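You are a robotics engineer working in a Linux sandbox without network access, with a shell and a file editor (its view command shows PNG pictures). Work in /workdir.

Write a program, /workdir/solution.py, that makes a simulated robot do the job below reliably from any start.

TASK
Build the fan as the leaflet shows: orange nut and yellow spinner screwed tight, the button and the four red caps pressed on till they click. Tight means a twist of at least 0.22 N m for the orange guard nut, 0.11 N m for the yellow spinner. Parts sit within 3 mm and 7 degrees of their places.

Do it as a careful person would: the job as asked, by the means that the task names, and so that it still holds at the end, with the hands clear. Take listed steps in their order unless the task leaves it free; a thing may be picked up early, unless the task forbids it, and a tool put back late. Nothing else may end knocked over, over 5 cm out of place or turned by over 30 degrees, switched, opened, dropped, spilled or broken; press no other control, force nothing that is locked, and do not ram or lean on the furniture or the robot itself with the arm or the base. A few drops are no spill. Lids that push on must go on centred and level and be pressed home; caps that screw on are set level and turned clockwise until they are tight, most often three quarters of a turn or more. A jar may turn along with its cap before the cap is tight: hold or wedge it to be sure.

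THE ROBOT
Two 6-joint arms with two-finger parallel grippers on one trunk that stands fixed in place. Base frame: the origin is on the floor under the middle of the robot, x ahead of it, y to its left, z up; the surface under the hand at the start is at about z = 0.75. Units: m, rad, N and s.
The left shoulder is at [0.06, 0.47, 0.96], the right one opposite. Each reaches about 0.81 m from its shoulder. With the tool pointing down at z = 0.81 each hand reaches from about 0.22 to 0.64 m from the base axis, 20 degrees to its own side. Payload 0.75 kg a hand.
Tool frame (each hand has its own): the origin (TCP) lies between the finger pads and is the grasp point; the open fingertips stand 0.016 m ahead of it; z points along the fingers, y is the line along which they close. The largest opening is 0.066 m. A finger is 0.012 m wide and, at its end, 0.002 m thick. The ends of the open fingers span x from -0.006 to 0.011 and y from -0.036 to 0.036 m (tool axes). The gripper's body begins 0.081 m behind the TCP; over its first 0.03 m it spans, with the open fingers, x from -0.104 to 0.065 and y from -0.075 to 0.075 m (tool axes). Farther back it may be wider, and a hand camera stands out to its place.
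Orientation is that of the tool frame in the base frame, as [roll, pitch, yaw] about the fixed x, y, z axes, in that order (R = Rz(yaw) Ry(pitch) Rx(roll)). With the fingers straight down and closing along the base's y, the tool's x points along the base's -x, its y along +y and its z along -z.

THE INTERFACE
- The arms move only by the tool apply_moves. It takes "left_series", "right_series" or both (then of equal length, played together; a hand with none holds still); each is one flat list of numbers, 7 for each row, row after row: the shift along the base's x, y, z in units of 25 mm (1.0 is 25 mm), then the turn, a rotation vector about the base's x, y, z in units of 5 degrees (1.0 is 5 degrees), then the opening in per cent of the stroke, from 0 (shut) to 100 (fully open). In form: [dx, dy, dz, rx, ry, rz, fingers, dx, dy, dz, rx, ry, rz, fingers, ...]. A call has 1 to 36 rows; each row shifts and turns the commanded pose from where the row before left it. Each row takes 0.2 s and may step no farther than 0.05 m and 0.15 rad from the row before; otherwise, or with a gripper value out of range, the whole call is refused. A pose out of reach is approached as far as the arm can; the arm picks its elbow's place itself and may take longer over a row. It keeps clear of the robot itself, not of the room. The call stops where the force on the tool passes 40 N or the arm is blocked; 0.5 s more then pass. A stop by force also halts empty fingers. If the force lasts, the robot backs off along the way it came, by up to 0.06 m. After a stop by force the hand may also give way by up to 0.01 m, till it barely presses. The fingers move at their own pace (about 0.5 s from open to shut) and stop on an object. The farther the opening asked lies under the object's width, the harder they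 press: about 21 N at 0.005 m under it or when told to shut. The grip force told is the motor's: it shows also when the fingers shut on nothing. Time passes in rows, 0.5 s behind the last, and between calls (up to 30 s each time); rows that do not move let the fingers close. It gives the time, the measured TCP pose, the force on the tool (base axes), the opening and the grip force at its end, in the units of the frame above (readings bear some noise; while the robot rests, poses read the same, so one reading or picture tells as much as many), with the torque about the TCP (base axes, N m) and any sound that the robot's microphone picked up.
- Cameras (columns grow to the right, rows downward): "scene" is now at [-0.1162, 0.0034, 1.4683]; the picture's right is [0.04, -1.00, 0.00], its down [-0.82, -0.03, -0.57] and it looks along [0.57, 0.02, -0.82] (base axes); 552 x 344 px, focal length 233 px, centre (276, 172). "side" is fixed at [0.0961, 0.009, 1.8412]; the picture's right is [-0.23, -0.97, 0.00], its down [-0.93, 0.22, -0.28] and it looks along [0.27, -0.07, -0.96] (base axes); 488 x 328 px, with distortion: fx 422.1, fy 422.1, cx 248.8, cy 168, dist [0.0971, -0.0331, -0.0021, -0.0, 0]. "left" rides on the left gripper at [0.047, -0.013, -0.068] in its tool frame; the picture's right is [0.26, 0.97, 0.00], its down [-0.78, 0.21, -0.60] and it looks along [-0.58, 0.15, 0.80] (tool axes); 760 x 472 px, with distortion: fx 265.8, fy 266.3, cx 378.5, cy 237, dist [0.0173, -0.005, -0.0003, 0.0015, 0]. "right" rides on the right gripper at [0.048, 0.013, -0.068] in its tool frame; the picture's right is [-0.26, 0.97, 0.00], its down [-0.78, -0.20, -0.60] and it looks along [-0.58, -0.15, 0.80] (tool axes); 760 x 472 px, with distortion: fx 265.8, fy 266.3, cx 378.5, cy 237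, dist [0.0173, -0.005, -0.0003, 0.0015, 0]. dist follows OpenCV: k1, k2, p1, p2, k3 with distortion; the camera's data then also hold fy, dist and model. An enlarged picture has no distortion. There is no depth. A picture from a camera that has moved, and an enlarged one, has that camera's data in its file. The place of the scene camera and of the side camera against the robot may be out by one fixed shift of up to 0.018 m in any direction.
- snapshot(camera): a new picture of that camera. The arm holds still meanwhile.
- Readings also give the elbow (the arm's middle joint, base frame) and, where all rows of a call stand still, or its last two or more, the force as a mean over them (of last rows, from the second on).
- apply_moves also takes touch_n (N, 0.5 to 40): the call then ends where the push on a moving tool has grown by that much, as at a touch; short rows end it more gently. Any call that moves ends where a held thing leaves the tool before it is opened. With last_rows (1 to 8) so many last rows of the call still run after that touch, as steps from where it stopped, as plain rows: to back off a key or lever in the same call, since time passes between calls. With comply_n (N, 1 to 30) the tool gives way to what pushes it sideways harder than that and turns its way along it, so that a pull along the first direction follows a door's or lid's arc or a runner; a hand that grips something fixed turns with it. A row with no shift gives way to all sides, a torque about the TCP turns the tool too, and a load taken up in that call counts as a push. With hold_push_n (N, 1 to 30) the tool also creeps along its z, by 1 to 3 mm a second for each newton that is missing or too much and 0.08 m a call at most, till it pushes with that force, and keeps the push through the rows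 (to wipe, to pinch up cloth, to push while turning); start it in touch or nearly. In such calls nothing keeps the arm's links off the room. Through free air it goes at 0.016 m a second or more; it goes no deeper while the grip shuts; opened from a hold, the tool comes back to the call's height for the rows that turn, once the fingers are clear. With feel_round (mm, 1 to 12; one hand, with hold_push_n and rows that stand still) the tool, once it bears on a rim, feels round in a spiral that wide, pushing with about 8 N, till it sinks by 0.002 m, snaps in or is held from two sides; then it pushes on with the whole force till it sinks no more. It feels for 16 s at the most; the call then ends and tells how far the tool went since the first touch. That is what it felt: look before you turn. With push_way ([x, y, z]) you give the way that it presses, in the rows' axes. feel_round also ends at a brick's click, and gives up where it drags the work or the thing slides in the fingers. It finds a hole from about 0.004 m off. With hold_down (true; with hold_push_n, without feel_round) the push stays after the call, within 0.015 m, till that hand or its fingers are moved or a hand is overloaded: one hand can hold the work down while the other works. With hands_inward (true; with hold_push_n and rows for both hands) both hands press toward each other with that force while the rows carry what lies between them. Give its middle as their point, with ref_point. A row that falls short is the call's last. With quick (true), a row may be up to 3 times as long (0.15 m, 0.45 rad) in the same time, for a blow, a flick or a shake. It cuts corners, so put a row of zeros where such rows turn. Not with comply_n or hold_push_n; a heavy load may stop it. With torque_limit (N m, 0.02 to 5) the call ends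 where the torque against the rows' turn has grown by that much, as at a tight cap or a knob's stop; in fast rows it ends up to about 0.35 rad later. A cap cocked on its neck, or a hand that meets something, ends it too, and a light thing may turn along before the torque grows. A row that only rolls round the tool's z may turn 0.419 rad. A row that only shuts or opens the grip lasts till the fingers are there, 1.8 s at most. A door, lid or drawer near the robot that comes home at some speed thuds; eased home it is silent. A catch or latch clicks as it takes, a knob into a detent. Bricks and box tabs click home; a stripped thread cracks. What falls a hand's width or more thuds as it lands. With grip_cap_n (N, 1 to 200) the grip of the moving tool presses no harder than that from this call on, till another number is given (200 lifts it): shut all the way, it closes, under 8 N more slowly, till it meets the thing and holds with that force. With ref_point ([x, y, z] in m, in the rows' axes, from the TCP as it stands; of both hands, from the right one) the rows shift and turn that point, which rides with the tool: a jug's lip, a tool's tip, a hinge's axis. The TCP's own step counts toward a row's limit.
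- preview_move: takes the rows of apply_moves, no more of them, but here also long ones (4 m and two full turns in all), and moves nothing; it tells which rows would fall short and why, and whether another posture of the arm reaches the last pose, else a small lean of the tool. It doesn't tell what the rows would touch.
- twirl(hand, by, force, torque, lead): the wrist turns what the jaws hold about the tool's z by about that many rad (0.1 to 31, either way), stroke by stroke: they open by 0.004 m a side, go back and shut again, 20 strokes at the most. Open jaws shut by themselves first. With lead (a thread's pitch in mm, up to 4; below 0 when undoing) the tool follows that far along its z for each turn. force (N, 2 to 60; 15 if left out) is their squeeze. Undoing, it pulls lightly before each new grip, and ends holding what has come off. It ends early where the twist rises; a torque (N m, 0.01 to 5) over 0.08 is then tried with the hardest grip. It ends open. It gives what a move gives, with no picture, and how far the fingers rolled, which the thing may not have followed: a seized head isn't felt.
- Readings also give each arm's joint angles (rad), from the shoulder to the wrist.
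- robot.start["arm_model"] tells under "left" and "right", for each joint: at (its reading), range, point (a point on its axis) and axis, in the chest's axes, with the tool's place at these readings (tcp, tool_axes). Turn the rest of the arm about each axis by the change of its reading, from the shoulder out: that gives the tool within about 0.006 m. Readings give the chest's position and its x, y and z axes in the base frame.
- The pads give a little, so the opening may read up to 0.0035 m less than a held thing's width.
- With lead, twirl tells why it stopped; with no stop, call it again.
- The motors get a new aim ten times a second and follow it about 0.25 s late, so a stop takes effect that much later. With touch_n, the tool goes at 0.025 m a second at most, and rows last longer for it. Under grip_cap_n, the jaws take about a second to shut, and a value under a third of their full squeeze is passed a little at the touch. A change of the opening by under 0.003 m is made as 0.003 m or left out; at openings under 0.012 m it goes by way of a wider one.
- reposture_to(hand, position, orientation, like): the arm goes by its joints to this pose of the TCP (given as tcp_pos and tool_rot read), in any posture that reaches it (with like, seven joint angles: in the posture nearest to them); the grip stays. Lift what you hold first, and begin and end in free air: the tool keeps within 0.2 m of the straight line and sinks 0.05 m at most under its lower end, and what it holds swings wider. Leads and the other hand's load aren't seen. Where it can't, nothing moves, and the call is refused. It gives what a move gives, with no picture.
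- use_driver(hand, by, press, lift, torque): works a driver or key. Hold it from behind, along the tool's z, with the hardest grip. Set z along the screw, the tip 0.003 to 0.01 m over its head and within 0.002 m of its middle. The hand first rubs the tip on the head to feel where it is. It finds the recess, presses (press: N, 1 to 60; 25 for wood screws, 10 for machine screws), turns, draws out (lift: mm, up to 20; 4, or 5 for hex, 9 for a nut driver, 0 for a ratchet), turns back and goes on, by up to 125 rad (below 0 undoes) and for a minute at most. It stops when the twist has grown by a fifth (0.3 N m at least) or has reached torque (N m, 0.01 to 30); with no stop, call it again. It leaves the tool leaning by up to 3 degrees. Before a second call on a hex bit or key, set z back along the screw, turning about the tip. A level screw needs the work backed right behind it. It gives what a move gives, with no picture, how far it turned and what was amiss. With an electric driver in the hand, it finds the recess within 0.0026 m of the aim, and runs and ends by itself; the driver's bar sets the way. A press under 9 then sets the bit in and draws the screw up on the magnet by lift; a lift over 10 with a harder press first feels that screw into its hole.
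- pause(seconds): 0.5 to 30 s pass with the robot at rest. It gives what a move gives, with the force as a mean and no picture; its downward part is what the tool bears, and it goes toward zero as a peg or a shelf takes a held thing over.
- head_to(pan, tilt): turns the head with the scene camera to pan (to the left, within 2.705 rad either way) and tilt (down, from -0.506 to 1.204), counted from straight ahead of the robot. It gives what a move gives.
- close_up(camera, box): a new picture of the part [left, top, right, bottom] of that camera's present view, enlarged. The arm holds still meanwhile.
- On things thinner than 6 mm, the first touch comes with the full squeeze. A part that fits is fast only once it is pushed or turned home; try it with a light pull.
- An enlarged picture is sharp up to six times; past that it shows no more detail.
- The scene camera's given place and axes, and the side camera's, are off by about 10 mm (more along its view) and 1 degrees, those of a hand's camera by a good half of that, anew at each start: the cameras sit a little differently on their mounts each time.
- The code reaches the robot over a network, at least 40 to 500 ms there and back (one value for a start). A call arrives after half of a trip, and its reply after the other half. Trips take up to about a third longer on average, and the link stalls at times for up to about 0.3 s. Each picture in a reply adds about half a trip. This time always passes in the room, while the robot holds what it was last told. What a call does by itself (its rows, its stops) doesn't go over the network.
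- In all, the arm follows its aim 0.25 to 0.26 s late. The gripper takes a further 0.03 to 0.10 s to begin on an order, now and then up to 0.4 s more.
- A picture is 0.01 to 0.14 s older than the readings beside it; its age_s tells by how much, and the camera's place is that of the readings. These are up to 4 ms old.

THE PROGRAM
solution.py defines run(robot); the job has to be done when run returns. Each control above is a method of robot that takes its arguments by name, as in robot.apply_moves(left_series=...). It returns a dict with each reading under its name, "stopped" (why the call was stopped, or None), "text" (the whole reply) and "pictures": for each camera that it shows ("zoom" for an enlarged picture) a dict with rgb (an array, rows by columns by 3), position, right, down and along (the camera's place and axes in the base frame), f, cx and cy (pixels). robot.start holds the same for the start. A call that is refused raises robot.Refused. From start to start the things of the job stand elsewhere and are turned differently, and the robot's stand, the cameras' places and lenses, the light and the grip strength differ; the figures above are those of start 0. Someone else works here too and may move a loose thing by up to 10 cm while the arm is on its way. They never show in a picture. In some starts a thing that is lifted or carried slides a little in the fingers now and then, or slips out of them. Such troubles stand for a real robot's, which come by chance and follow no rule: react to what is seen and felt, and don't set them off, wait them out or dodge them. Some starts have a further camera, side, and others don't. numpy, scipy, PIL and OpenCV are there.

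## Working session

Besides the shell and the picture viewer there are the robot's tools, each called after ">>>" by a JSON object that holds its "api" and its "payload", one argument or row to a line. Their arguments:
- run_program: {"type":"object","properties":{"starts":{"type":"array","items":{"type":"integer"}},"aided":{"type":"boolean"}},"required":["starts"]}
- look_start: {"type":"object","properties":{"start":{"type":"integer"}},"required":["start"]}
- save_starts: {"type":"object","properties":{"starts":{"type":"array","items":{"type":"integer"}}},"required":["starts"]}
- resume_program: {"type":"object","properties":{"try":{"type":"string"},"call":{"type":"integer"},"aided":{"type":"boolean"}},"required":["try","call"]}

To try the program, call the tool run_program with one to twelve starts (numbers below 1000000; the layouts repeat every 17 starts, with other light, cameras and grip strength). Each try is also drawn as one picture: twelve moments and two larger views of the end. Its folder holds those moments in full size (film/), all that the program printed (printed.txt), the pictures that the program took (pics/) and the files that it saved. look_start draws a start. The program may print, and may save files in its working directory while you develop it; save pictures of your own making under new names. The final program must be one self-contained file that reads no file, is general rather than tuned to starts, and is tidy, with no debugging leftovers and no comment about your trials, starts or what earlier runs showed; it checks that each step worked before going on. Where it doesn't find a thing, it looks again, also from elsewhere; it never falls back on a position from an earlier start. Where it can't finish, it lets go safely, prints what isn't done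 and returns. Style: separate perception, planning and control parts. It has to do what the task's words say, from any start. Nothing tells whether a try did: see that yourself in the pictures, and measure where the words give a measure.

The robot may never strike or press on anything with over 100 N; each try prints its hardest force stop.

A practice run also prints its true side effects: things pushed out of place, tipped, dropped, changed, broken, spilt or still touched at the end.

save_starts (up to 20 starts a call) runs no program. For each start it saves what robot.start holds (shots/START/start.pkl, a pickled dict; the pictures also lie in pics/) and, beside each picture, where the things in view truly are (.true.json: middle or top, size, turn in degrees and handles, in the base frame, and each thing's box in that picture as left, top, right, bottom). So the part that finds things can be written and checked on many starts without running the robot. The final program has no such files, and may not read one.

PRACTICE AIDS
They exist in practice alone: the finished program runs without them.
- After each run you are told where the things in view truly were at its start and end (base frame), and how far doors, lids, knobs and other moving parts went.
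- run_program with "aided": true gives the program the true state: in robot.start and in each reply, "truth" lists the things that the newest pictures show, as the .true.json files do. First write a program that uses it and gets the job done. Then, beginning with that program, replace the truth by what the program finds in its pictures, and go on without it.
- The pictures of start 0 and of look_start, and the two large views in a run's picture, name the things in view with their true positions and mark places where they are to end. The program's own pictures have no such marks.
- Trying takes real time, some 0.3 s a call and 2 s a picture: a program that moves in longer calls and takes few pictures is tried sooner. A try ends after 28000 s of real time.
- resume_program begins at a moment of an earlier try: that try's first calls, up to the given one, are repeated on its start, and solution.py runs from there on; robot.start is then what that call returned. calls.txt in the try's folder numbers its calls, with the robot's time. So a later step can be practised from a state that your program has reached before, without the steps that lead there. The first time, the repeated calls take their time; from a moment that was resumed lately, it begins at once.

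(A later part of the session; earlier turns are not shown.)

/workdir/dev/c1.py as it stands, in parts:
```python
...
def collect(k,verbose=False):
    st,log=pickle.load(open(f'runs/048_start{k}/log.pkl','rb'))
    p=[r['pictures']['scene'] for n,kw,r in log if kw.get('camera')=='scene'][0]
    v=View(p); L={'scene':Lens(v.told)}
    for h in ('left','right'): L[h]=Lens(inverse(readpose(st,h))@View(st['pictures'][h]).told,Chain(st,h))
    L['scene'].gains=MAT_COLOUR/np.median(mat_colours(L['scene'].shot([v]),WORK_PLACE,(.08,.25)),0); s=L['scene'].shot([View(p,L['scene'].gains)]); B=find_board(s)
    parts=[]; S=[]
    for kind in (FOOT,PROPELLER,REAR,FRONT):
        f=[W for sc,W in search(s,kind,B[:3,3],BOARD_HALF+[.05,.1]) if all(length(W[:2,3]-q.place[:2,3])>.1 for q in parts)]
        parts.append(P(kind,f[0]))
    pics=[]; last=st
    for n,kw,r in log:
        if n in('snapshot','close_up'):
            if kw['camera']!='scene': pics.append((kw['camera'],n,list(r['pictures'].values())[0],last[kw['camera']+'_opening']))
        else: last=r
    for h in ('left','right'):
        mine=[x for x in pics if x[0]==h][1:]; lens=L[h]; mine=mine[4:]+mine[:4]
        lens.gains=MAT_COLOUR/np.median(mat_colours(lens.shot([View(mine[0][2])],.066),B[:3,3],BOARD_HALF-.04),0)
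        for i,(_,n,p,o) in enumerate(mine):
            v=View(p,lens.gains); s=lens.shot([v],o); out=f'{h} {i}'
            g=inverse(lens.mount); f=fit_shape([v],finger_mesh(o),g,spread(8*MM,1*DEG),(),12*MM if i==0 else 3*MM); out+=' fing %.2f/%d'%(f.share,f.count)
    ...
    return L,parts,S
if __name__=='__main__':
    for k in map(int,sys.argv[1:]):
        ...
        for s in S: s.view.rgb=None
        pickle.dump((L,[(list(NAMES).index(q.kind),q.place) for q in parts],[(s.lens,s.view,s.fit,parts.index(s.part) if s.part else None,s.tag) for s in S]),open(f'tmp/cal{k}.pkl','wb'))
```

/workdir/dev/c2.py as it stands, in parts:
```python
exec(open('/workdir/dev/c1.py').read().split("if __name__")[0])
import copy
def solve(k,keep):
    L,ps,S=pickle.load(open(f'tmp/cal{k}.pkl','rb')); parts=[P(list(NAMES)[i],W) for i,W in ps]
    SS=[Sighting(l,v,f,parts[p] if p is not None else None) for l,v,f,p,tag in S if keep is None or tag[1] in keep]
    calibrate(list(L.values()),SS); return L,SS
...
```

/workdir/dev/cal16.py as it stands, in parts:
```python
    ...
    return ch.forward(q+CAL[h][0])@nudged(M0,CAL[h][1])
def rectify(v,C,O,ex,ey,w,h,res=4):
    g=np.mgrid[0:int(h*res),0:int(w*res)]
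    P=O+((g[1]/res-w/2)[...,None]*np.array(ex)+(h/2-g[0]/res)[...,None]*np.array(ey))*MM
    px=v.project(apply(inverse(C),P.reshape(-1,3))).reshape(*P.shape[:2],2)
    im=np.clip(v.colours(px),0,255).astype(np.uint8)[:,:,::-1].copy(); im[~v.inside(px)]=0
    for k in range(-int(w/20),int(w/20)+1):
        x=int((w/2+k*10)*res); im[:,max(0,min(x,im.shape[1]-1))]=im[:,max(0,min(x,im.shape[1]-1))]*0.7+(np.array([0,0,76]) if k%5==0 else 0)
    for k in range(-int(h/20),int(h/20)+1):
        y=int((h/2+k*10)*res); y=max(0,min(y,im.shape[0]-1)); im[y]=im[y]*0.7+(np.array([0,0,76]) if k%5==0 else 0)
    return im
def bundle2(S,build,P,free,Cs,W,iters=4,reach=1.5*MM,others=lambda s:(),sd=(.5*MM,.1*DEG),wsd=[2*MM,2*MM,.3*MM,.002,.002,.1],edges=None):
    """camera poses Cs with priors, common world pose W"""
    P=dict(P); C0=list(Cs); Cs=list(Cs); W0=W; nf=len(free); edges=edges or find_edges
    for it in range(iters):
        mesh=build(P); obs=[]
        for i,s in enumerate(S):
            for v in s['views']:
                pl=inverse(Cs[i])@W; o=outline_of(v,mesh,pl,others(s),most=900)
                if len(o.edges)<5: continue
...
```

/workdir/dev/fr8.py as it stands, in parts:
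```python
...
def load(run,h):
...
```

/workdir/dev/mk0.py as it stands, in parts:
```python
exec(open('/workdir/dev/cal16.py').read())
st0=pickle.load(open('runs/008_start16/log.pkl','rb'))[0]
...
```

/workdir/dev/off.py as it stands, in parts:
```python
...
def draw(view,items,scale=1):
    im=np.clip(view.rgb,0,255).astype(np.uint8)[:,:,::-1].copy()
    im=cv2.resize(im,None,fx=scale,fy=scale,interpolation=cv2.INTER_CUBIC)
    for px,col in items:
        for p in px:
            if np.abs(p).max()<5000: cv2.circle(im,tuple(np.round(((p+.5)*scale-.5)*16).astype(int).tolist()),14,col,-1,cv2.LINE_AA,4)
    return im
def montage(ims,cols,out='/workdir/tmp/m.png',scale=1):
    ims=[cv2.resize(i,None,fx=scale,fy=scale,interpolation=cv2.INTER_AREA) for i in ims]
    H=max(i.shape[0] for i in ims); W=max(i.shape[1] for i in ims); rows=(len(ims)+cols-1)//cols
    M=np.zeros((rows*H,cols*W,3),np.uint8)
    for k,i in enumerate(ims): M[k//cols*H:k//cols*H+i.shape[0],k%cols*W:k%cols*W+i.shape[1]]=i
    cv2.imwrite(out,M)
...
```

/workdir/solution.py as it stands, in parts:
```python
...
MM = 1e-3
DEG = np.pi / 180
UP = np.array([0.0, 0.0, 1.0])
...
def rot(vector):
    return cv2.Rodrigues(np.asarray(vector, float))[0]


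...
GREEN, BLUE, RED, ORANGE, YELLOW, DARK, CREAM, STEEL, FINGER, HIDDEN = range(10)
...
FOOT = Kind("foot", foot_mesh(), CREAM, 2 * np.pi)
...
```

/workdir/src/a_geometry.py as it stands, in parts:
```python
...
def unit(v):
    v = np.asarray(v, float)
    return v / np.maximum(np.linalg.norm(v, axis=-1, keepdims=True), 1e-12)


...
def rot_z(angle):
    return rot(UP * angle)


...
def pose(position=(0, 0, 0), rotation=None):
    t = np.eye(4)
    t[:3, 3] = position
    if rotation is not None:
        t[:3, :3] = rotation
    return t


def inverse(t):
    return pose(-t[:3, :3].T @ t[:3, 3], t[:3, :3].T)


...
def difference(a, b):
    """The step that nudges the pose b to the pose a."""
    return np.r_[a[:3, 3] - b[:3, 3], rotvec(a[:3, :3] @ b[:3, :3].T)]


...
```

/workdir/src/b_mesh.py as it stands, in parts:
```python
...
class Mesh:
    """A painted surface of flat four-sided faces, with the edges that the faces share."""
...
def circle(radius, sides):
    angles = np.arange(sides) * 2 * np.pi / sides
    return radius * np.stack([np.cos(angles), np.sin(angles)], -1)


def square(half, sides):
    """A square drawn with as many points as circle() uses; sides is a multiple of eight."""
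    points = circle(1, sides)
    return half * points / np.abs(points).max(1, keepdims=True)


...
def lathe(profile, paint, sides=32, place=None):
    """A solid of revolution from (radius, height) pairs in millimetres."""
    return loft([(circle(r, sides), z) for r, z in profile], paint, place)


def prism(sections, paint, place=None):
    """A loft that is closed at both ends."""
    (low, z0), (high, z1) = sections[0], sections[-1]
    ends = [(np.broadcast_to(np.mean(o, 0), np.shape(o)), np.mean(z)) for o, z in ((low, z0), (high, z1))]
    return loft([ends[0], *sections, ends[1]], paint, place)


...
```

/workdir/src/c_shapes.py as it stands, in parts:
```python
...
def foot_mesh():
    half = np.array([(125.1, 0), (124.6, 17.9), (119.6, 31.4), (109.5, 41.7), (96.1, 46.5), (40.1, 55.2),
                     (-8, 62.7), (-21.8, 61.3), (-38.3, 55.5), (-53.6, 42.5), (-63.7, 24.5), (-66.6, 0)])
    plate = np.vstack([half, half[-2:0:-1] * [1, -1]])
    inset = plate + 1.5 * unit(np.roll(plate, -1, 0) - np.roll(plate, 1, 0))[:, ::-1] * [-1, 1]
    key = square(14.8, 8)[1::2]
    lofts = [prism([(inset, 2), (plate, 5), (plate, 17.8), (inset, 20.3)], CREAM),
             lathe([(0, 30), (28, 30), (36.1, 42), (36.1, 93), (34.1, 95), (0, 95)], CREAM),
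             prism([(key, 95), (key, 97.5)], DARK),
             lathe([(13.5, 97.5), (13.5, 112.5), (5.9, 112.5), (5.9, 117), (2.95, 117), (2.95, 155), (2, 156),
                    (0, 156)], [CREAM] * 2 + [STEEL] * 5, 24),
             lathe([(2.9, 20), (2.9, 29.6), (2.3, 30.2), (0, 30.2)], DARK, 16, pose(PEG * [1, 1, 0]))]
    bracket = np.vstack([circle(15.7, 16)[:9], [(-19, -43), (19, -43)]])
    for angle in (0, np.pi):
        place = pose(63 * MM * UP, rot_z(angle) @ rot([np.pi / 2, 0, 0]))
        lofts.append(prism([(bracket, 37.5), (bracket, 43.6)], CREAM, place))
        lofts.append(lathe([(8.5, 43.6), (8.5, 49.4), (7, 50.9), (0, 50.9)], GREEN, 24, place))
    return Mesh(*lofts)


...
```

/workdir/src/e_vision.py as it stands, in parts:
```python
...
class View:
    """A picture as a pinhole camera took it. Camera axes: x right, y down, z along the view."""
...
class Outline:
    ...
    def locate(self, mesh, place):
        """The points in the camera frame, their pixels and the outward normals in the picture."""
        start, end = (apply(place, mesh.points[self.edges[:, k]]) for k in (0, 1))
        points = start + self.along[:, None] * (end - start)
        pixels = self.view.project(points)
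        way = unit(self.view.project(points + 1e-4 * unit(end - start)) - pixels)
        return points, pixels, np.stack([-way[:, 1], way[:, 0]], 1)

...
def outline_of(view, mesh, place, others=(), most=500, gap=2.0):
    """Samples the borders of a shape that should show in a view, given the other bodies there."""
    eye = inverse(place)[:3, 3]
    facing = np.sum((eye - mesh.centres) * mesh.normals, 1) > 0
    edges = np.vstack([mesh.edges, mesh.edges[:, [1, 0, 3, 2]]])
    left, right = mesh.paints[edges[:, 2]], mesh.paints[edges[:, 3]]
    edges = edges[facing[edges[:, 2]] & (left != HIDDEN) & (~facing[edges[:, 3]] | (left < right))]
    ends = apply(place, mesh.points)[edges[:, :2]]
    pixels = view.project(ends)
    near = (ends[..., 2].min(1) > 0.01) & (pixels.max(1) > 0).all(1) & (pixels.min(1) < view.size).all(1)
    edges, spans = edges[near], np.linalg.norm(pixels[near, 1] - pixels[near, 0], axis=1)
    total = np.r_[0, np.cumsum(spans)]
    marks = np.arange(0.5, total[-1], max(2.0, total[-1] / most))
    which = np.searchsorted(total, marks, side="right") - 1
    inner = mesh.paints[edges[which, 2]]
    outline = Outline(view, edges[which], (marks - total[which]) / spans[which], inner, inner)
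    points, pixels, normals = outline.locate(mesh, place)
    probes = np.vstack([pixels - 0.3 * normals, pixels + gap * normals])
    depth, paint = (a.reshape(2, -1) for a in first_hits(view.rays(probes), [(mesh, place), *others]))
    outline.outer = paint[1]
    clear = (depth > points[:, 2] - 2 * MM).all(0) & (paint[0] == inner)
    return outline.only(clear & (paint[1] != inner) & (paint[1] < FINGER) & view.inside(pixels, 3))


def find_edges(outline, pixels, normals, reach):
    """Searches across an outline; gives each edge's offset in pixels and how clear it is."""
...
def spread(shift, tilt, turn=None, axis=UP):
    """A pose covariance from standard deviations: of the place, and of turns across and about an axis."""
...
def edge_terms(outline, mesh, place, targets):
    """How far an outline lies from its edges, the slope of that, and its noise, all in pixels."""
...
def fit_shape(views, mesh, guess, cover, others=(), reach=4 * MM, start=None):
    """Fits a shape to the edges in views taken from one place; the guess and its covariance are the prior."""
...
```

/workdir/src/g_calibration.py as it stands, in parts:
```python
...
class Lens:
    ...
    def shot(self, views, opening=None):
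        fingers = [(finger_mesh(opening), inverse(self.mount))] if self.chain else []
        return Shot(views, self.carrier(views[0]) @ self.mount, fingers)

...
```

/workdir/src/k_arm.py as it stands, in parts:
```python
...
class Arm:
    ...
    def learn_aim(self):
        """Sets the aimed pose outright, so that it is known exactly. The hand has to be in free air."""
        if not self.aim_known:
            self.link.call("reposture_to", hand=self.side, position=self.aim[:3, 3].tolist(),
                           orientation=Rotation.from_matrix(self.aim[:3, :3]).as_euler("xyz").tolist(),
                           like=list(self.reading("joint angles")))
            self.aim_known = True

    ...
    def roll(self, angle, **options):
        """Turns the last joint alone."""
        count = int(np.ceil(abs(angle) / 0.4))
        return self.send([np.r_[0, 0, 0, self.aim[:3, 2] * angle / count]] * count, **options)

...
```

```bash
cd /workdir; python dev/c1.py 1 | cut -c1-200 | head -8; cat > tmp/a.py <<'E'
exec(open('/workdir/dev/c1.py').read().split("if __name__")[0])
ims=[]
for k in (4,12,2):
    L,ps,S=pickle.load(open(f'tmp/cal{k}.pkl','rb')); st,log=pickle.load(open(f'runs/048_start{k}/log.pkl','rb'))
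    pics=[list(r['pictures'].values())[0] for n,kw,r in log if n=='snapshot']
    for l,v,f,p,tag in S:
        if p==0 and tag[1]<4:
            pic=[x for x in pics if np.allclose(x['position'],v.told[:3,3])][0]; v=View(pic,l.gains); s=l.shot([v],.066); W=inverse(s.camera)@ps[0][1]
            o=outline_of(v,FOOT.mesh,W,s.fingers); o2=outline_of(v,FOOT.mesh,f.place,s.fingers); px=o.locate(FOOT.mesh,W)[1]; c=(px.mean(0)*2).astype(int)
            im=draw(v,[(px,(0,0,255))],2); im=cv2.copyMakeBorder(im,200,200,200,200,0)[c[1]:c[1]+400,c[0]:c[0]+400].copy()
            cv2.putText(im,str(np.round(difference(s.camera@f.place,ps[0][1])[:3]*1e3,1)),(5,20),0,.55,(0,255,255),1); ims.append(im)
montage(ims[:16],4)
E
python tmp/a.py
```

```text
left 0 fing 0.31/100 (0.75) | foot 0.74/116 (0.59) | rear guard 0.84/330 [-6.1  2.1 31.9] [ 0.2 -0.1 -0.5  0.  -2.4 -1.1 -1.8  3.9 -0.1]
left 1 fing 0.42/133 (0.77) | foot 0.40/85 (0.49) | propeller 0.52/116 [-7.6  2.  31.3] [-0.1  0.2 -0.1  0.  -2.3 -1.2 -2.1  3.6 -0.1]
left 2 fing 0.38/117 | foot 0.84/168 | propeller 0.80/191 [-7.5  2.3 31.8] [-0.2 -0.4 -0.1  0.  -2.1 -1.3 -2.1  4.  -0.8]
left 3 fing 0.43/132 | foot 0.62/114 | front guard 0.32/103 [-7.4  2.6 31.9] [-0.1 -0.3  0.1 -0.  -3.   0.3 -2.   3.2 -1.1]
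left 4 fing 0.42/132 | rear guard 0.84/317 [-7.5  2.4 31.8] [-0.2 -0.4 -0.   0.2 -2.3 -0.8 -2.2  3.6 -0.7]
left 5 fing 0.44/137 | propeller 0.97/277 | rear guard 0.82/305 [-7.3  2.6 31.8] [-0.1 -0.7  0.1 -0.2 -2.5 -0.3 -2.3  2.7 -0.7]
left 6 fing 0.39/121 | foot 0.95/138 | propeller 0.35/75 | rear guard 0.73/267 [-7.2  2.7 31.9] [-0.2 -0.8  0.2 -0.3 -2.1 -0.9 -2.2  2.8 -0.7]
left 7 fing 0.43/137 | rear guard 0.77/304 [-7.2  2.7 31.8] [-0.1 -0.8  0.2 -0.3 -2.3 -0.5 -2.2  2.6 -0.8]
```

View /workdir/tmp/m.png

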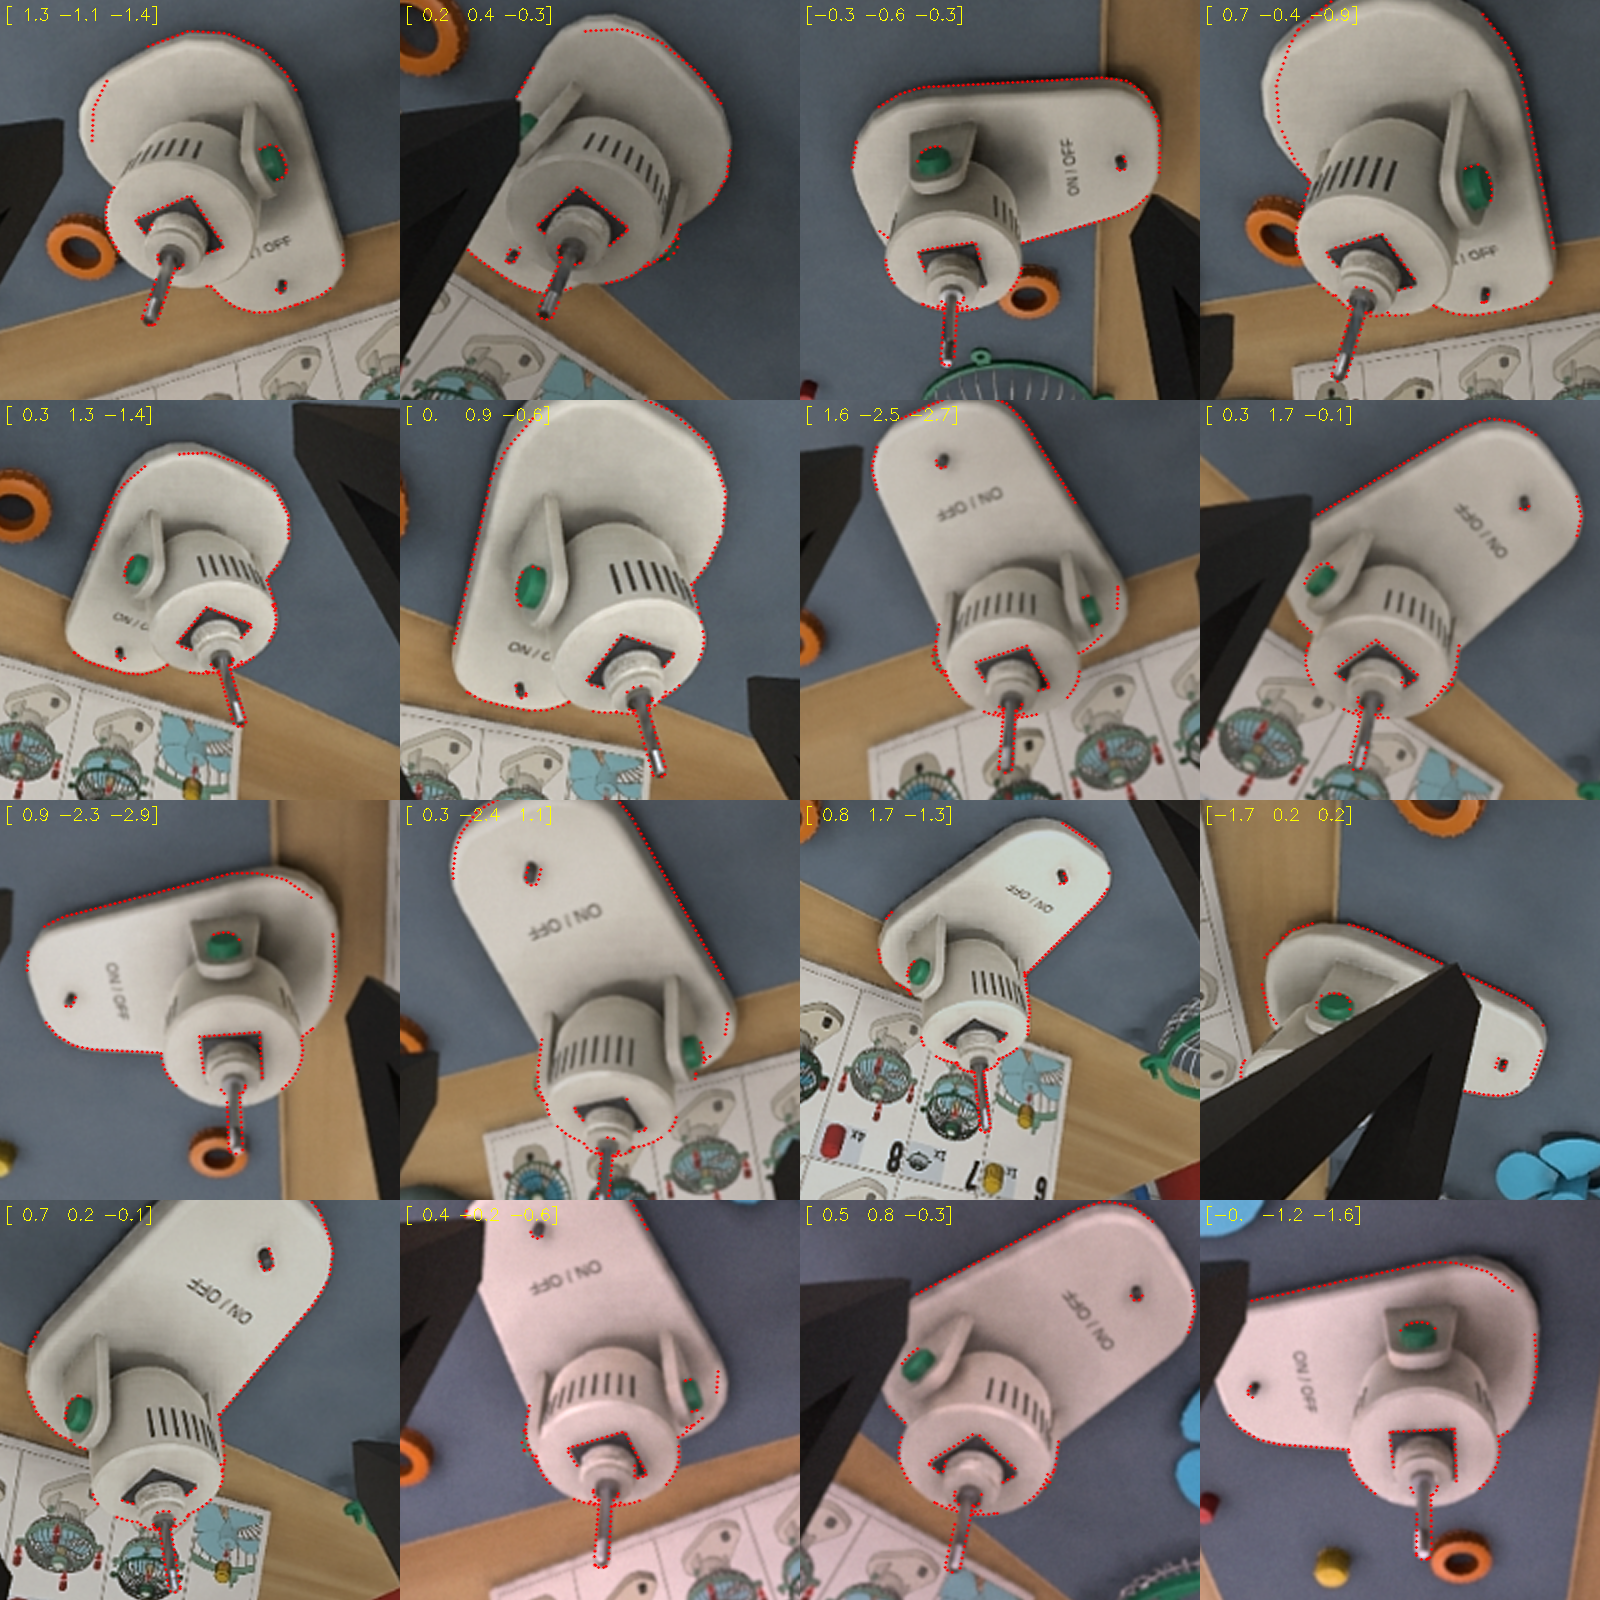

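```bash
cd /workdir; cat > tmp/a.py <<'E'
exec(open('/workdir/dev/c1.py').read().split("if __name__")[0])
src=open('dev/cal16.py').read(); exec(src[src.index('def rectify'):src.index('def bundle2')])
ims=[]
for k,want in ((4,(('left',0),('left',3),('right',3))),(7,(('left',0),('left',3),('right',3)))):
    L,ps,S=pickle.load(open(f'tmp/cal{k}.pkl','rb')); st,log=pickle.load(open(f'runs/048_start{k}/log.pkl','rb'))
    pics=[list(r['pictures'].values())[0] for n,kw,r in log if n=='snapshot']
    for l,v,f,p,tag in S:
        if p==0 and tag in want:
            pic=[x for x in pics if np.allclose(x['position'],v.told[:3,3])][0]; v=View(pic,l.gains)
            im=rectify(v,inverse(f.place),np.array([.02,0,.0195]),[1,0,0],[0,1,0],220,160,2.5)
            for q in FOOT.mesh.points[44:66]: cv2.circle(im,(int((q[0]*1e3-20+110)*2.5),int((80-q[1]*1e3)*2.5)),2,(0,0,255),-1)
            ims.append(im)
montage(ims,3)
E
python tmp/a.py
```

```text
(no output)
```

View /workdir/tmp/m.png

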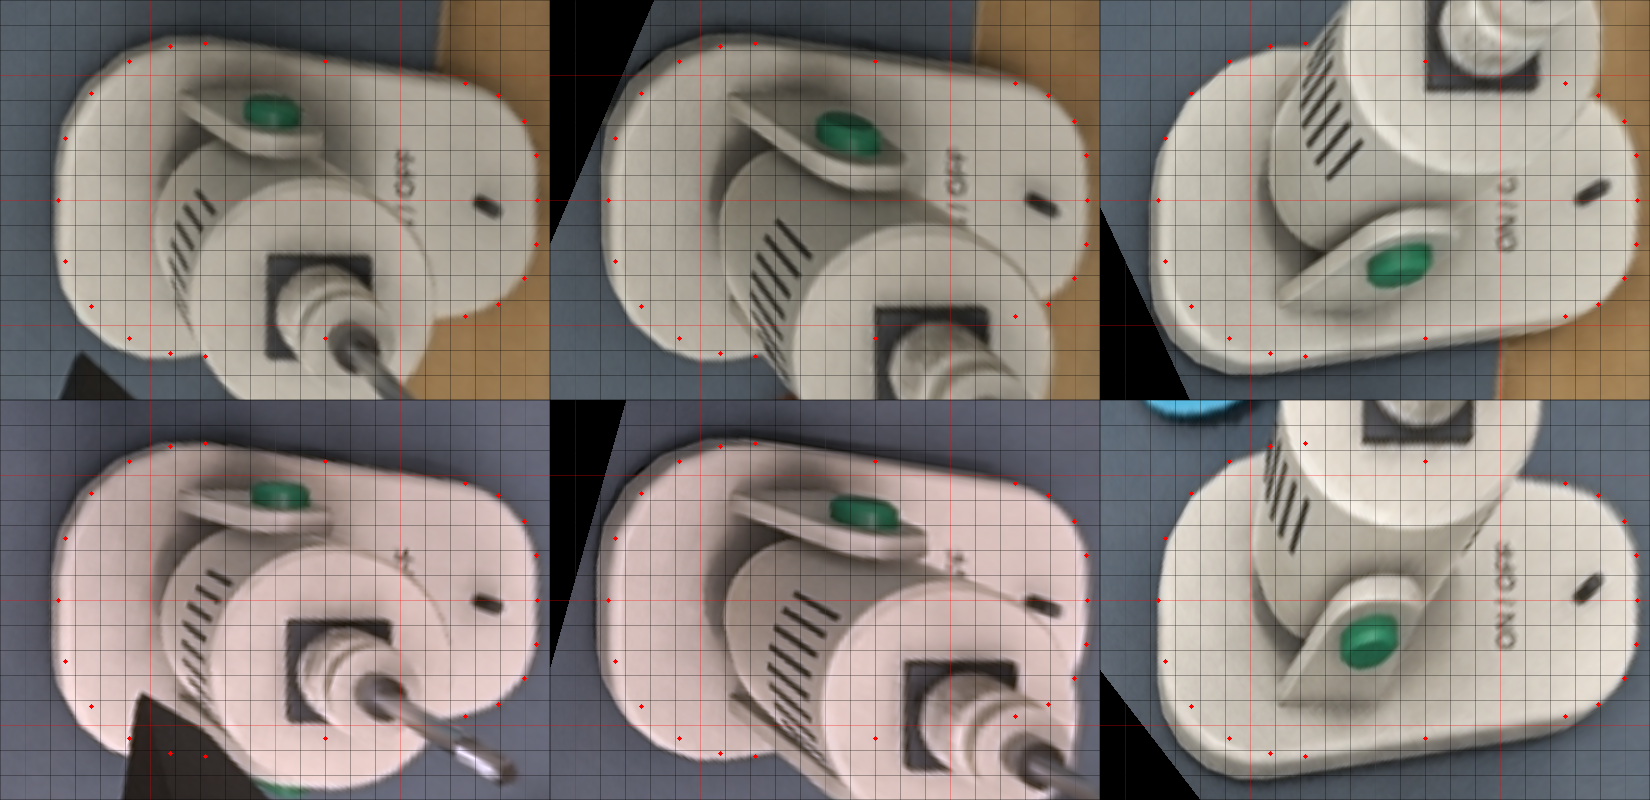

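```bash
cd /workdir; python - <<'E'
s=open('/workdir/src/e_vision.py').read()
s=s.replace("clear = (depth > points[:, 2] - 2 * MM).all(0) & (paint[0] == inner)","clear = (depth[1] > points[:, 2] - 2 * MM) & (paint[0] == inner)")
open('/workdir/src/e_vision.py','w').write(s)
E
cat > dev/foot2.py <<'E'
exec(open('/workdir/dev/c1.py').read().split("if __name__")[0])
half = np.array([(125.1, 0), (124.6, 17.9), (119.6, 31.4), (109.5, 41.7), (96.1, 46.5), (40.1, 55.2),(-8, 62.7), (-21.8, 62.3), (-38.3, 58), (-53.6, 46), (-63.7, 29), (-67,13), (-67.6, 0)])
plate0=np.vstack([half, half[-2:0:-1] * [1, -1]]); N=unit(np.roll(plate0,-1,0)-np.roll(plate0,1,0))[:,::-1]*[1,-1]
def build(p):
    plate=plate0+N*p[:len(N),None]; e=p[len(N):]
    inset = plate - 1.5 * N; key = square(14.8+e[0], 8)[1::2]; zt=95+e[1]
    lofts = [prism([(inset, 2+e[2]), (plate, 5+e[2]), (plate, 17.8+e[3]), (inset, 20.3+e[3])], CREAM),
             lathe([(0, 30), (28, 30), (36.1+e[4], 42), (36.1+e[4], zt-2), (34.1+e[4], zt), (0, zt)], CREAM),
             prism([(key, zt), (key, zt+2.5+e[5])], DARK),
             lathe([(13.5+e[6], zt+2.5+e[5]), (13.5+e[6], 112.5), (5.9, 112.5), (5.9, 117), (2.95, 117), (2.95, 155), (2, 156),(0, 156)], [CREAM] * 2 + [STEEL] * 5, 24),
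             lathe([(2.9, 20), (2.9, 29.6+e[7]), (2.3, 30.2+e[7]), (0, 30.2+e[7])], DARK, 16, pose([.1+e[8]*MM,0,0]))]
    bracket = np.vstack([circle(15.7, 16)[:9], [(-19, -43), (19, -43)]])
    for angle in (0, np.pi):
        place = pose((63+e[9]) * MM * UP, rot_z(angle) @ rot([np.pi / 2, 0, 0]))
        lofts.append(prism([(bracket, 37.5), (bracket, 43.6)], CREAM, place))
        lofts.append(lathe([(8.5+e[10], 43.6), (8.5+e[10], 49.4+e[11]), (7+e[10], 50.9+e[11]), (0, 50.9+e[11])], GREEN, 24, place))
    return Mesh(*lofts)
V=[]
for k in (2,4,7,12,13,15):
    L,ps,S=pickle.load(open(f'tmp/cal{k}.pkl','rb')); st,log=pickle.load(open(f'runs/048_start{k}/log.pkl','rb'))
    pics=[list(r['pictures'].values())[0] for n,kw,r in log if n=='snapshot']
    for l,v,f,p,tag in S:
        if p==0 and tag[1]<4 and f.count>90:
            pic=[x for x in pics if np.allclose(x['position'],v.told[:3,3])][0]; v=View(pic,l.gains)
            s=l.shot([v],.066); G=inverse(s.camera)@ps[0][1]; V.append([v,s.fingers,G,f.place])
p=np.zeros(len(N)+12); sd=np.r_[np.full(len(N),3.),.3,1e-3,1,.5,.3,.3,.2,.3,.3,.5,.3,.3]
for it in range(5):
    m=build(p); alt=[build(p+np.eye(len(p))[i]*.01) for i in range(len(p))]; A=np.diag(1/sd**2); b=-p/sd**2; D=[]; SH=[]
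    for x in V:
        v,fing,G,pl=x; cov=spread(2*MM,.4*DEG); f=fit_shape([v],m,G,cov,fing,(4 if it<2 else 2)*MM,pl); x[3]=pl=f.place; D.append(difference(pl,G)); SH.append(f.share)
        o=outline_of(v,m,pl,fing,most=900); pts,px,n=o.locate(m,pl); off,cl=find_edges(o,px,n,6 if it<2 else 3); t=px+off[:,None]*n
        r,J,no=edge_terms(o,m,pl,t); Gs=np.array([(r-edge_terms(o,a,pl,t)[0])/.01 for a in alt]).T
        w=cl/(1+(r/(no*(12 if it<2 else 3)))**2)**2/no**2*.3; Pn=J.T@(J*w[:,None])+np.linalg.inv(cov); C=Gs.T@(J*w[:,None]); bp=J.T@(w*r)+np.linalg.solve(cov,difference(G,pl))
        A+=Gs.T@(Gs*w[:,None])-C@np.linalg.solve(Pn,C.T); b+=Gs.T@(w*r)-C@np.linalg.solve(Pn,bp)
    p+=np.linalg.solve(A,b); print(len(V),np.mean(SH),np.median(np.abs(D),0)*np.repeat([1e3,57.3],3),p[len(N):].round(2))
print((plate0+N*p[:len(N),None]).round(1).tolist()); print(np.sqrt(np.diag(np.linalg.inv(A))).round(2))
E
python dev/foot2.py
```

```text
37 0.7089017135082737 [0.409 0.336 1.583 0.144 0.232 0.16 ] [ 0.05 -0.    0.15  0.3  -0.1  -0.45  0.12 -0.81  0.23 -0.19  0.25  0.01]
37 0.8013457904597465 [0.248 0.259 0.485 0.096 0.11  0.15 ] [ 0.06 -0.    0.17  0.38 -0.11 -0.5   0.18 -0.78  0.25 -0.14  0.27  0.01]
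37 0.8010214025741303 [0.3   0.278 0.428 0.112 0.138 0.111] [ 0.06 -0.    0.24  0.5  -0.1  -0.42  0.03 -0.61  0.32 -0.25  0.26 -0.  ]
37 0.7999272785851591 [0.195 0.316 0.561 0.102 0.118 0.106] [ 0.05 -0.    0.2   0.49 -0.07 -0.38 -0.02 -0.57  0.34 -0.27  0.27  0.01]
37 0.800466365233792 [0.271 0.323 0.608 0.115 0.105 0.126] [ 0.05  0.    0.24  0.51 -0.06 -0.35 -0.02 -0.56  0.36 -0.26  0.27  0.01]
[[125.1, 0.0], [124.7, 17.9], [119.5, 31.4], [109.3, 41.4], [96.1, 46.4], [40.1, 55.3], [-8.0, 62.6], [-21.6, 61.2], [-37.2, 55.8], [-51.7, 44.3], [-61.7, 28.2], [-65.2, 12.8], [-65.7, 0.0], [-65.6, -12.8], [-65.6, -29.8], [-57.6, -49.5], [-40.5, -62.2], [-22.1, -64.4], [-8.1, -62.2], [40.0, -54.4], [96.0, -45.8], [109.2, -41.2], [119.5, -31.3], [124.6, -17.9]]
[0.12 0.12 0.11 0.12 0.09 0.08 0.1  0.13 0.11 0.12 0.11 0.12 0.12 0.12 0.12 0.12 0.12 0.12 0.1  0.08 0.09 0.12 0.12 0.11 0.04 0.   0.13 0.13 0.04 0.1  0.06 0.15 0.09 0.09 0.05 0.07]
```

```bash
cd /workdir; python - <<'E'
s=open('/workdir/src/c_shapes.py').read()
a=s.index("    half = np.array([(125.1"); b=s.index("    inset = plate")
s=s[:a]+'''    plate = np.array([(125.1, 0), (124.7, 17.9), (119.5, 31.4), (109.3, 41.4), (96.1, 46.4), (40.1, 55.3), (-8, 62.6),
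                      (-21.6, 61.2), (-37.2, 55.8), (-51.7, 44.3), (-61.7, 28.2), (-65.2, 12.8), (-65.7, 0),
                      (-65.6, -29.8), (-57.6, -49.5), (-40.5, -62.2), (-22.1, -64.4), (-8.1, -62.2), (40, -54.4),
                      (96, -45.8), (109.2, -41.2), (119.5, -31.3), (124.6, -17.9)])
'''+s[b:]
s=s.replace("[(inset, 2), (plate, 5), (plate, 17.8), (inset, 20.3)]","[(inset, 2.2), (plate, 5.2), (plate, 18.2), (inset, 20.7)]").replace("(8.5, 43.6), (8.5, 49.4), (7, 50.9)","(8.75, 43.6), (8.75, 49.4), (7.2, 50.9)").replace("(2.9, 29.6), (2.3, 30.2), (0, 30.2)","(2.9, 29.3), (2.3, 29.9), (0, 29.9)").replace("(key, 97.5)","(key, 97.3)").replace("(13.5, 97.5)","(13.5, 97.3)")
open('/workdir/src/c_shapes.py','w').write(s)
E
for r in 036 037 038 042 043 044 045; do echo "## $r"; grep -v "^   " runs/${r}_start16/printed.txt | cut -c1-150 | tail -9; done
cat > tmp/a.py <<'E'
exec(open('/workdir/dev/off.py').read())
fs=sorted(glob.glob('runs/005_start0/pics/*zoom*.png')); print(len(fs))
montage([cv2.imread(f) for f in fs[-12:]],4,scale=.4)
E
python tmp/a.py
```

```text
## 036
model there
grip [411.2 -30.3 875.3] [ 0.1 -0.1]
roll 15 [410.3 -29.1 874.7] [0.  0.2] [-0.13, -0.13, -0.16, -0.09] fan foot with motor [381. -31. 835.] -86.0 | orange guard nut [410. -30. 867.] 178.
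grip [409.1 -31.1 874.8] [0.1 0. ]
roll 28 [408.9 -33.  877. ] [-0.4 -0.3] [-0.15, -0.15, -0.17, -0.12] fan foot with motor [380. -32. 836.] -88.0 | orange guard nut [409. -32. 867.] -1
grip [407.7 -32.7 870.3] [-0.4 -0.7]
roll 45 [410.1 -33.6 869.7] [-0.4 -0.6] [-0.14, -0.13, -0.22] fan foot with motor [380. -32. 836.] -89.0 | orange guard nut [410. -33. 866.] 22.0
## 037
roll 53 [406.9 -34.1 874.8] [-0.5 -0.4] [-0.12, -0.11, -0.16, -0.13] fan foot with motor [378. -30. 835.] -94.0 | orange guard nut [407. -34. 865.] 10
grip [405.9 -34.5 875.5] [0.3 0.1]
roll 73 [406.8 -35.1 875. ] [0.2 0.1] [-0.16, -0.14, -0.14, -0.12] fan foot with motor [378. -31. 835.] -94.0 | orange guard nut [407. -34. 864.] 72.0
grip [406.6 -34.6 874.8] [0.3 0.2]
roll 81 [406.5 -34.5 874.3] [0.3 0.1] [-0.14, -0.17, -0.11, -0.15] fan foot with motor [378. -31. 835.] -94.0 | orange guard nut [407. -34. 864.] 135.
grip [405.9 -34.7 875.2] [ 0.2 -0. ]
roll 89 [406.7 -35.4 874.5] [0. 0.] [-0.07, -0.15, -0.11, -0.11] fan foot with motor [378. -31. 835.] -94.0 | orange guard nut [407. -34. 863.] -162.0
grip [405.6 -35.1 875.8] [-0.1 -0.2]
roll 95 [407.  -34.5 875.8] [0.3 0.1] [-0.1, -0.31] fan foot with motor [378. -31. 835.] -95.0 | orange guard nut [407. -35. 862.] 97.0
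## 038
-0.29015730297286885 30.7
[(-0.44, 3), (-0.42, 10), (-0.46, 19), (-0.48, 33), (-0.48, 36)] fan foot with motor [378. -31. 835.] -95.0 | orange guard nut [407. -35. 862.] 94.0
[(-0.48, 50), (-0.47, 56), (-0.54, 68), (-0.57, 80), (-0.54, 83)] fan foot with motor [378. -31. 835.] -95.0 | orange guard nut [407. -35. 862.] 92.0
[(-0.58, 96), (-0.55, 106), (-0.55, 115), (-0.62, 125), (-0.62, 134)] fan foot with motor [378. -31. 835.] -95.0 | orange guard nut [407. -35. 862.] 8
[(-0.65, 143), (-0.69, 151), (-0.66, 160), (-0.7, 171), (-0.71, 179)] fan foot with motor [378. -31. 835.] -96.0 | orange guard nut [407. -35. 862.] 8
[(-0.68, 190), (-0.73, 204), (-0.78, 209), (-0.69, 225), (-0.77, 228)] fan foot with motor [377. -31. 835.] -96.0 | orange guard nut [407. -35. 862.] 
[(-0.8, 242), (-0.78, 246), (-0.73, 261), (-0.7, 267), (-0.73, 281)] fan foot with motor [377. -30. 835.] -97.0 | orange guard nut [406. -35. 862.] 81
[(-0.73, 286), (-0.78, 298), (-0.78, 310), (-0.81, 319), (-0.75, 333)] fan foot with motor [376. -29. 835.] -99.0 | orange guard nut [405. -35. 862.] 
[(-0.66, 342), (-0.67, 345), (-0.66, 370), (-0.67, 373), (-0.7, 387)] fan foot with motor [375. -27. 836.] -101.0 | orange guard nut [404. -34. 862.] 
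## 042
roll 58 [401.2 -46.2 920.1] [-0.3 -0.9] [-0.12, -0.14, -0.13, -0.11] fan foot with motor [375. -35. 836.] -109.0 | blue propeller [402. -45. 889.] -10
grip [399.5 -48.1 924.2] [ 0.3 -0. ]
roll 74 [400.2 -49.3 923.7] [ 0.3 -0.1] [-0.1, -0.1, -0.15, -0.1] fan foot with motor [374. -37. 836.] -109.0 | blue propeller [401. -48. 889.] -109.0
grip [401.5 -47.9 920.8] [ 0.1 -0.2]
roll 90 [400.9 -47.4 919.7] [-0.1 -0. ] [-0.12, -0.11, -0.12, -0.09] fan foot with motor [374. -36. 836.] -109.0 | blue propeller [401. -48. 889.] -10
grip [400.7 -47.2 926.5] [0.7 0.3]
roll 111 [400.8 -47.5 926.5] [0.6 0.3] [-0.12, -0.1, -0.09, -0.12] fan foot with motor [374. -36. 835.] -109.0 | blue propeller [401. -47. 888.] -109.
grip [400.2 -47.9 920.8] [-0.1 -0. ]
roll 125 [395.3 -44.1 920.8] [-0.5  0.2] [-0.09, -0.19, -0.23] fan foot with motor [374. -36. 836.] -110.0 | blue propeller [401. -47. 889.] -110.0 | 
## 043
model there
-0.12122621058450803 31.5
[(-0.33, 2), (-0.45, 20), (-0.13, 42), (-0.24, 58), (-0.37, 68)] fan foot with motor [374. -36. 836.] -110.0 | blue propeller [402. -48. 889.] -110.0 
[(-0.39, 79), (-0.55, 86), (-0.6, 100), (-0.78, 116), (-0.76, 124)] fan foot with motor [375. -36. 836.] -111.0 | blue propeller [402. -48. 889.] -110
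[(-0.69, 147), (-0.45, 164), (-0.45, 184), (-0.43, 196), (-0.51, 211)] fan foot with motor [375. -36. 836.] -111.0 | blue propeller [402. -48. 889.] -
[(-0.19, 232), (-0.37, 248), (-0.34, 262), (-0.34, 276), (-0.33, 295)] fan foot with motor [376. -37. 836.] -111.0 | blue propeller [402. -49. 889.] -
[(-0.35, 304), (-0.43, 321), (-0.44, 332), (-0.49, 348), (-0.48, 363)] fan foot with motor [375. -37. 836.] -112.0 | blue propeller [402. -50. 889.] -
[(-0.45, 376), (-0.46, 393), (-0.48, 412), (-0.51, 417), (-0.48, 431)] fan foot with motor [376. -38. 836.] -112.0 | blue propeller [402. -50. 889.] -
[(-0.13, 466), (-0.17, 477), (-0.07, 498), (-0.17, 505), (-0.19, 522)] fan foot with motor [376. -38. 836.] -112.0 | blue propeller [402. -51. 889.] -
## 044
model there
-0.020063656088682894 33.0 [403.  -49.9 920.8] fan foot with motor [374. -36. 836.] -110.0 | yellow spinner [401. -48. 914.] 171.0
[(-0.13, 3), (-0.25, 8), (-0.22, 15), (-0.3, 22), (-0.42, 33)] [402.8 -50.3 920.7] fan foot with motor [374. -37. 836.] -111.0 | yellow spinner [401. 
[(-0.42, 41), (-0.5, 52), (-0.44, 55), (-0.41, 69), (-0.43, 80)] [403.2 -50.4 920.5] fan foot with motor [374. -37. 835.] -111.0 | yellow spinner [401
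[(-0.41, 89), (-0.46, 101), (-0.52, 110), (-0.52, 118), (-0.54, 129)] [403.1 -50.4 920.5] fan foot with motor [374. -37. 835.] -111.0 | yellow spinner
[(-0.55, 136), (-0.57, 143), (-0.59, 150), (-0.6, 164), (-0.56, 171)] [402.8 -50.4 920.5] fan foot with motor [374. -37. 835.] -111.0 | yellow spinner
[(-0.6, 185), (-0.62, 190), (-0.62, 204), (-0.58, 214), (-0.58, 219)] [402.6 -50.4 920.5] fan foot with motor [374. -37. 835.] -111.0 | yellow spinner
## 045
[(0.11, 2), (0.33, -19), (0.34, -43), (0.34, -80), (0.34, -110), (0.32, -139)] yellow spinner [401. -48. 913.] 177.0
[(0.27, -169), (0.35, -195), (0.29, -228), (0.25, -265), (0.25, -293), (0.24, -319)] yellow spinner [401. -48. 913.] -174.0
[(0.23, -349), (0.12, -385), (0.24, -413), (0.21, -447), (0.17, -473), (0.14, -502)] yellow spinner [401. -48. 913.] -164.0
[(0.18, -532), (0.15, -569), (0.17, -597), (0.17, -625), (0.12, -653), (0.13, -686)] yellow spinner [401. -49. 914.] -154.0
[(-0.11, -677), (-0.13, -646), (-0.09, -612), (-0.11, -581), (-0.13, -551), (-0.13, -522)] yellow spinner [401. -49. 913.] -164.0
[(-0.16, -495), (-0.18, -466), (-0.18, -438), (-0.24, -410), (-0.22, -379), (-0.27, -345)] yellow spinner [401. -48. 913.] -174.0
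[(-0.24, -314), (-0.26, -288), (-0.27, -258), (-0.29, -221), (-0.34, -195), (-0.35, -167)] yellow spinner [401. -48. 913.] 176.0
[(-0.38, -138), (-0.3, -111), (-0.32, -75), (-0.58, -57), (-0.61, -29), (-0.61, 7)] yellow spinner [401. -48. 913.] 170.0
[(-0.59, 33), (-0.53, 65), (-0.52, 94), (-0.51, 126), (-0.47, 156), (-0.44, 190)] yellow spinner [401. -48. 913.] 170.0
18
```

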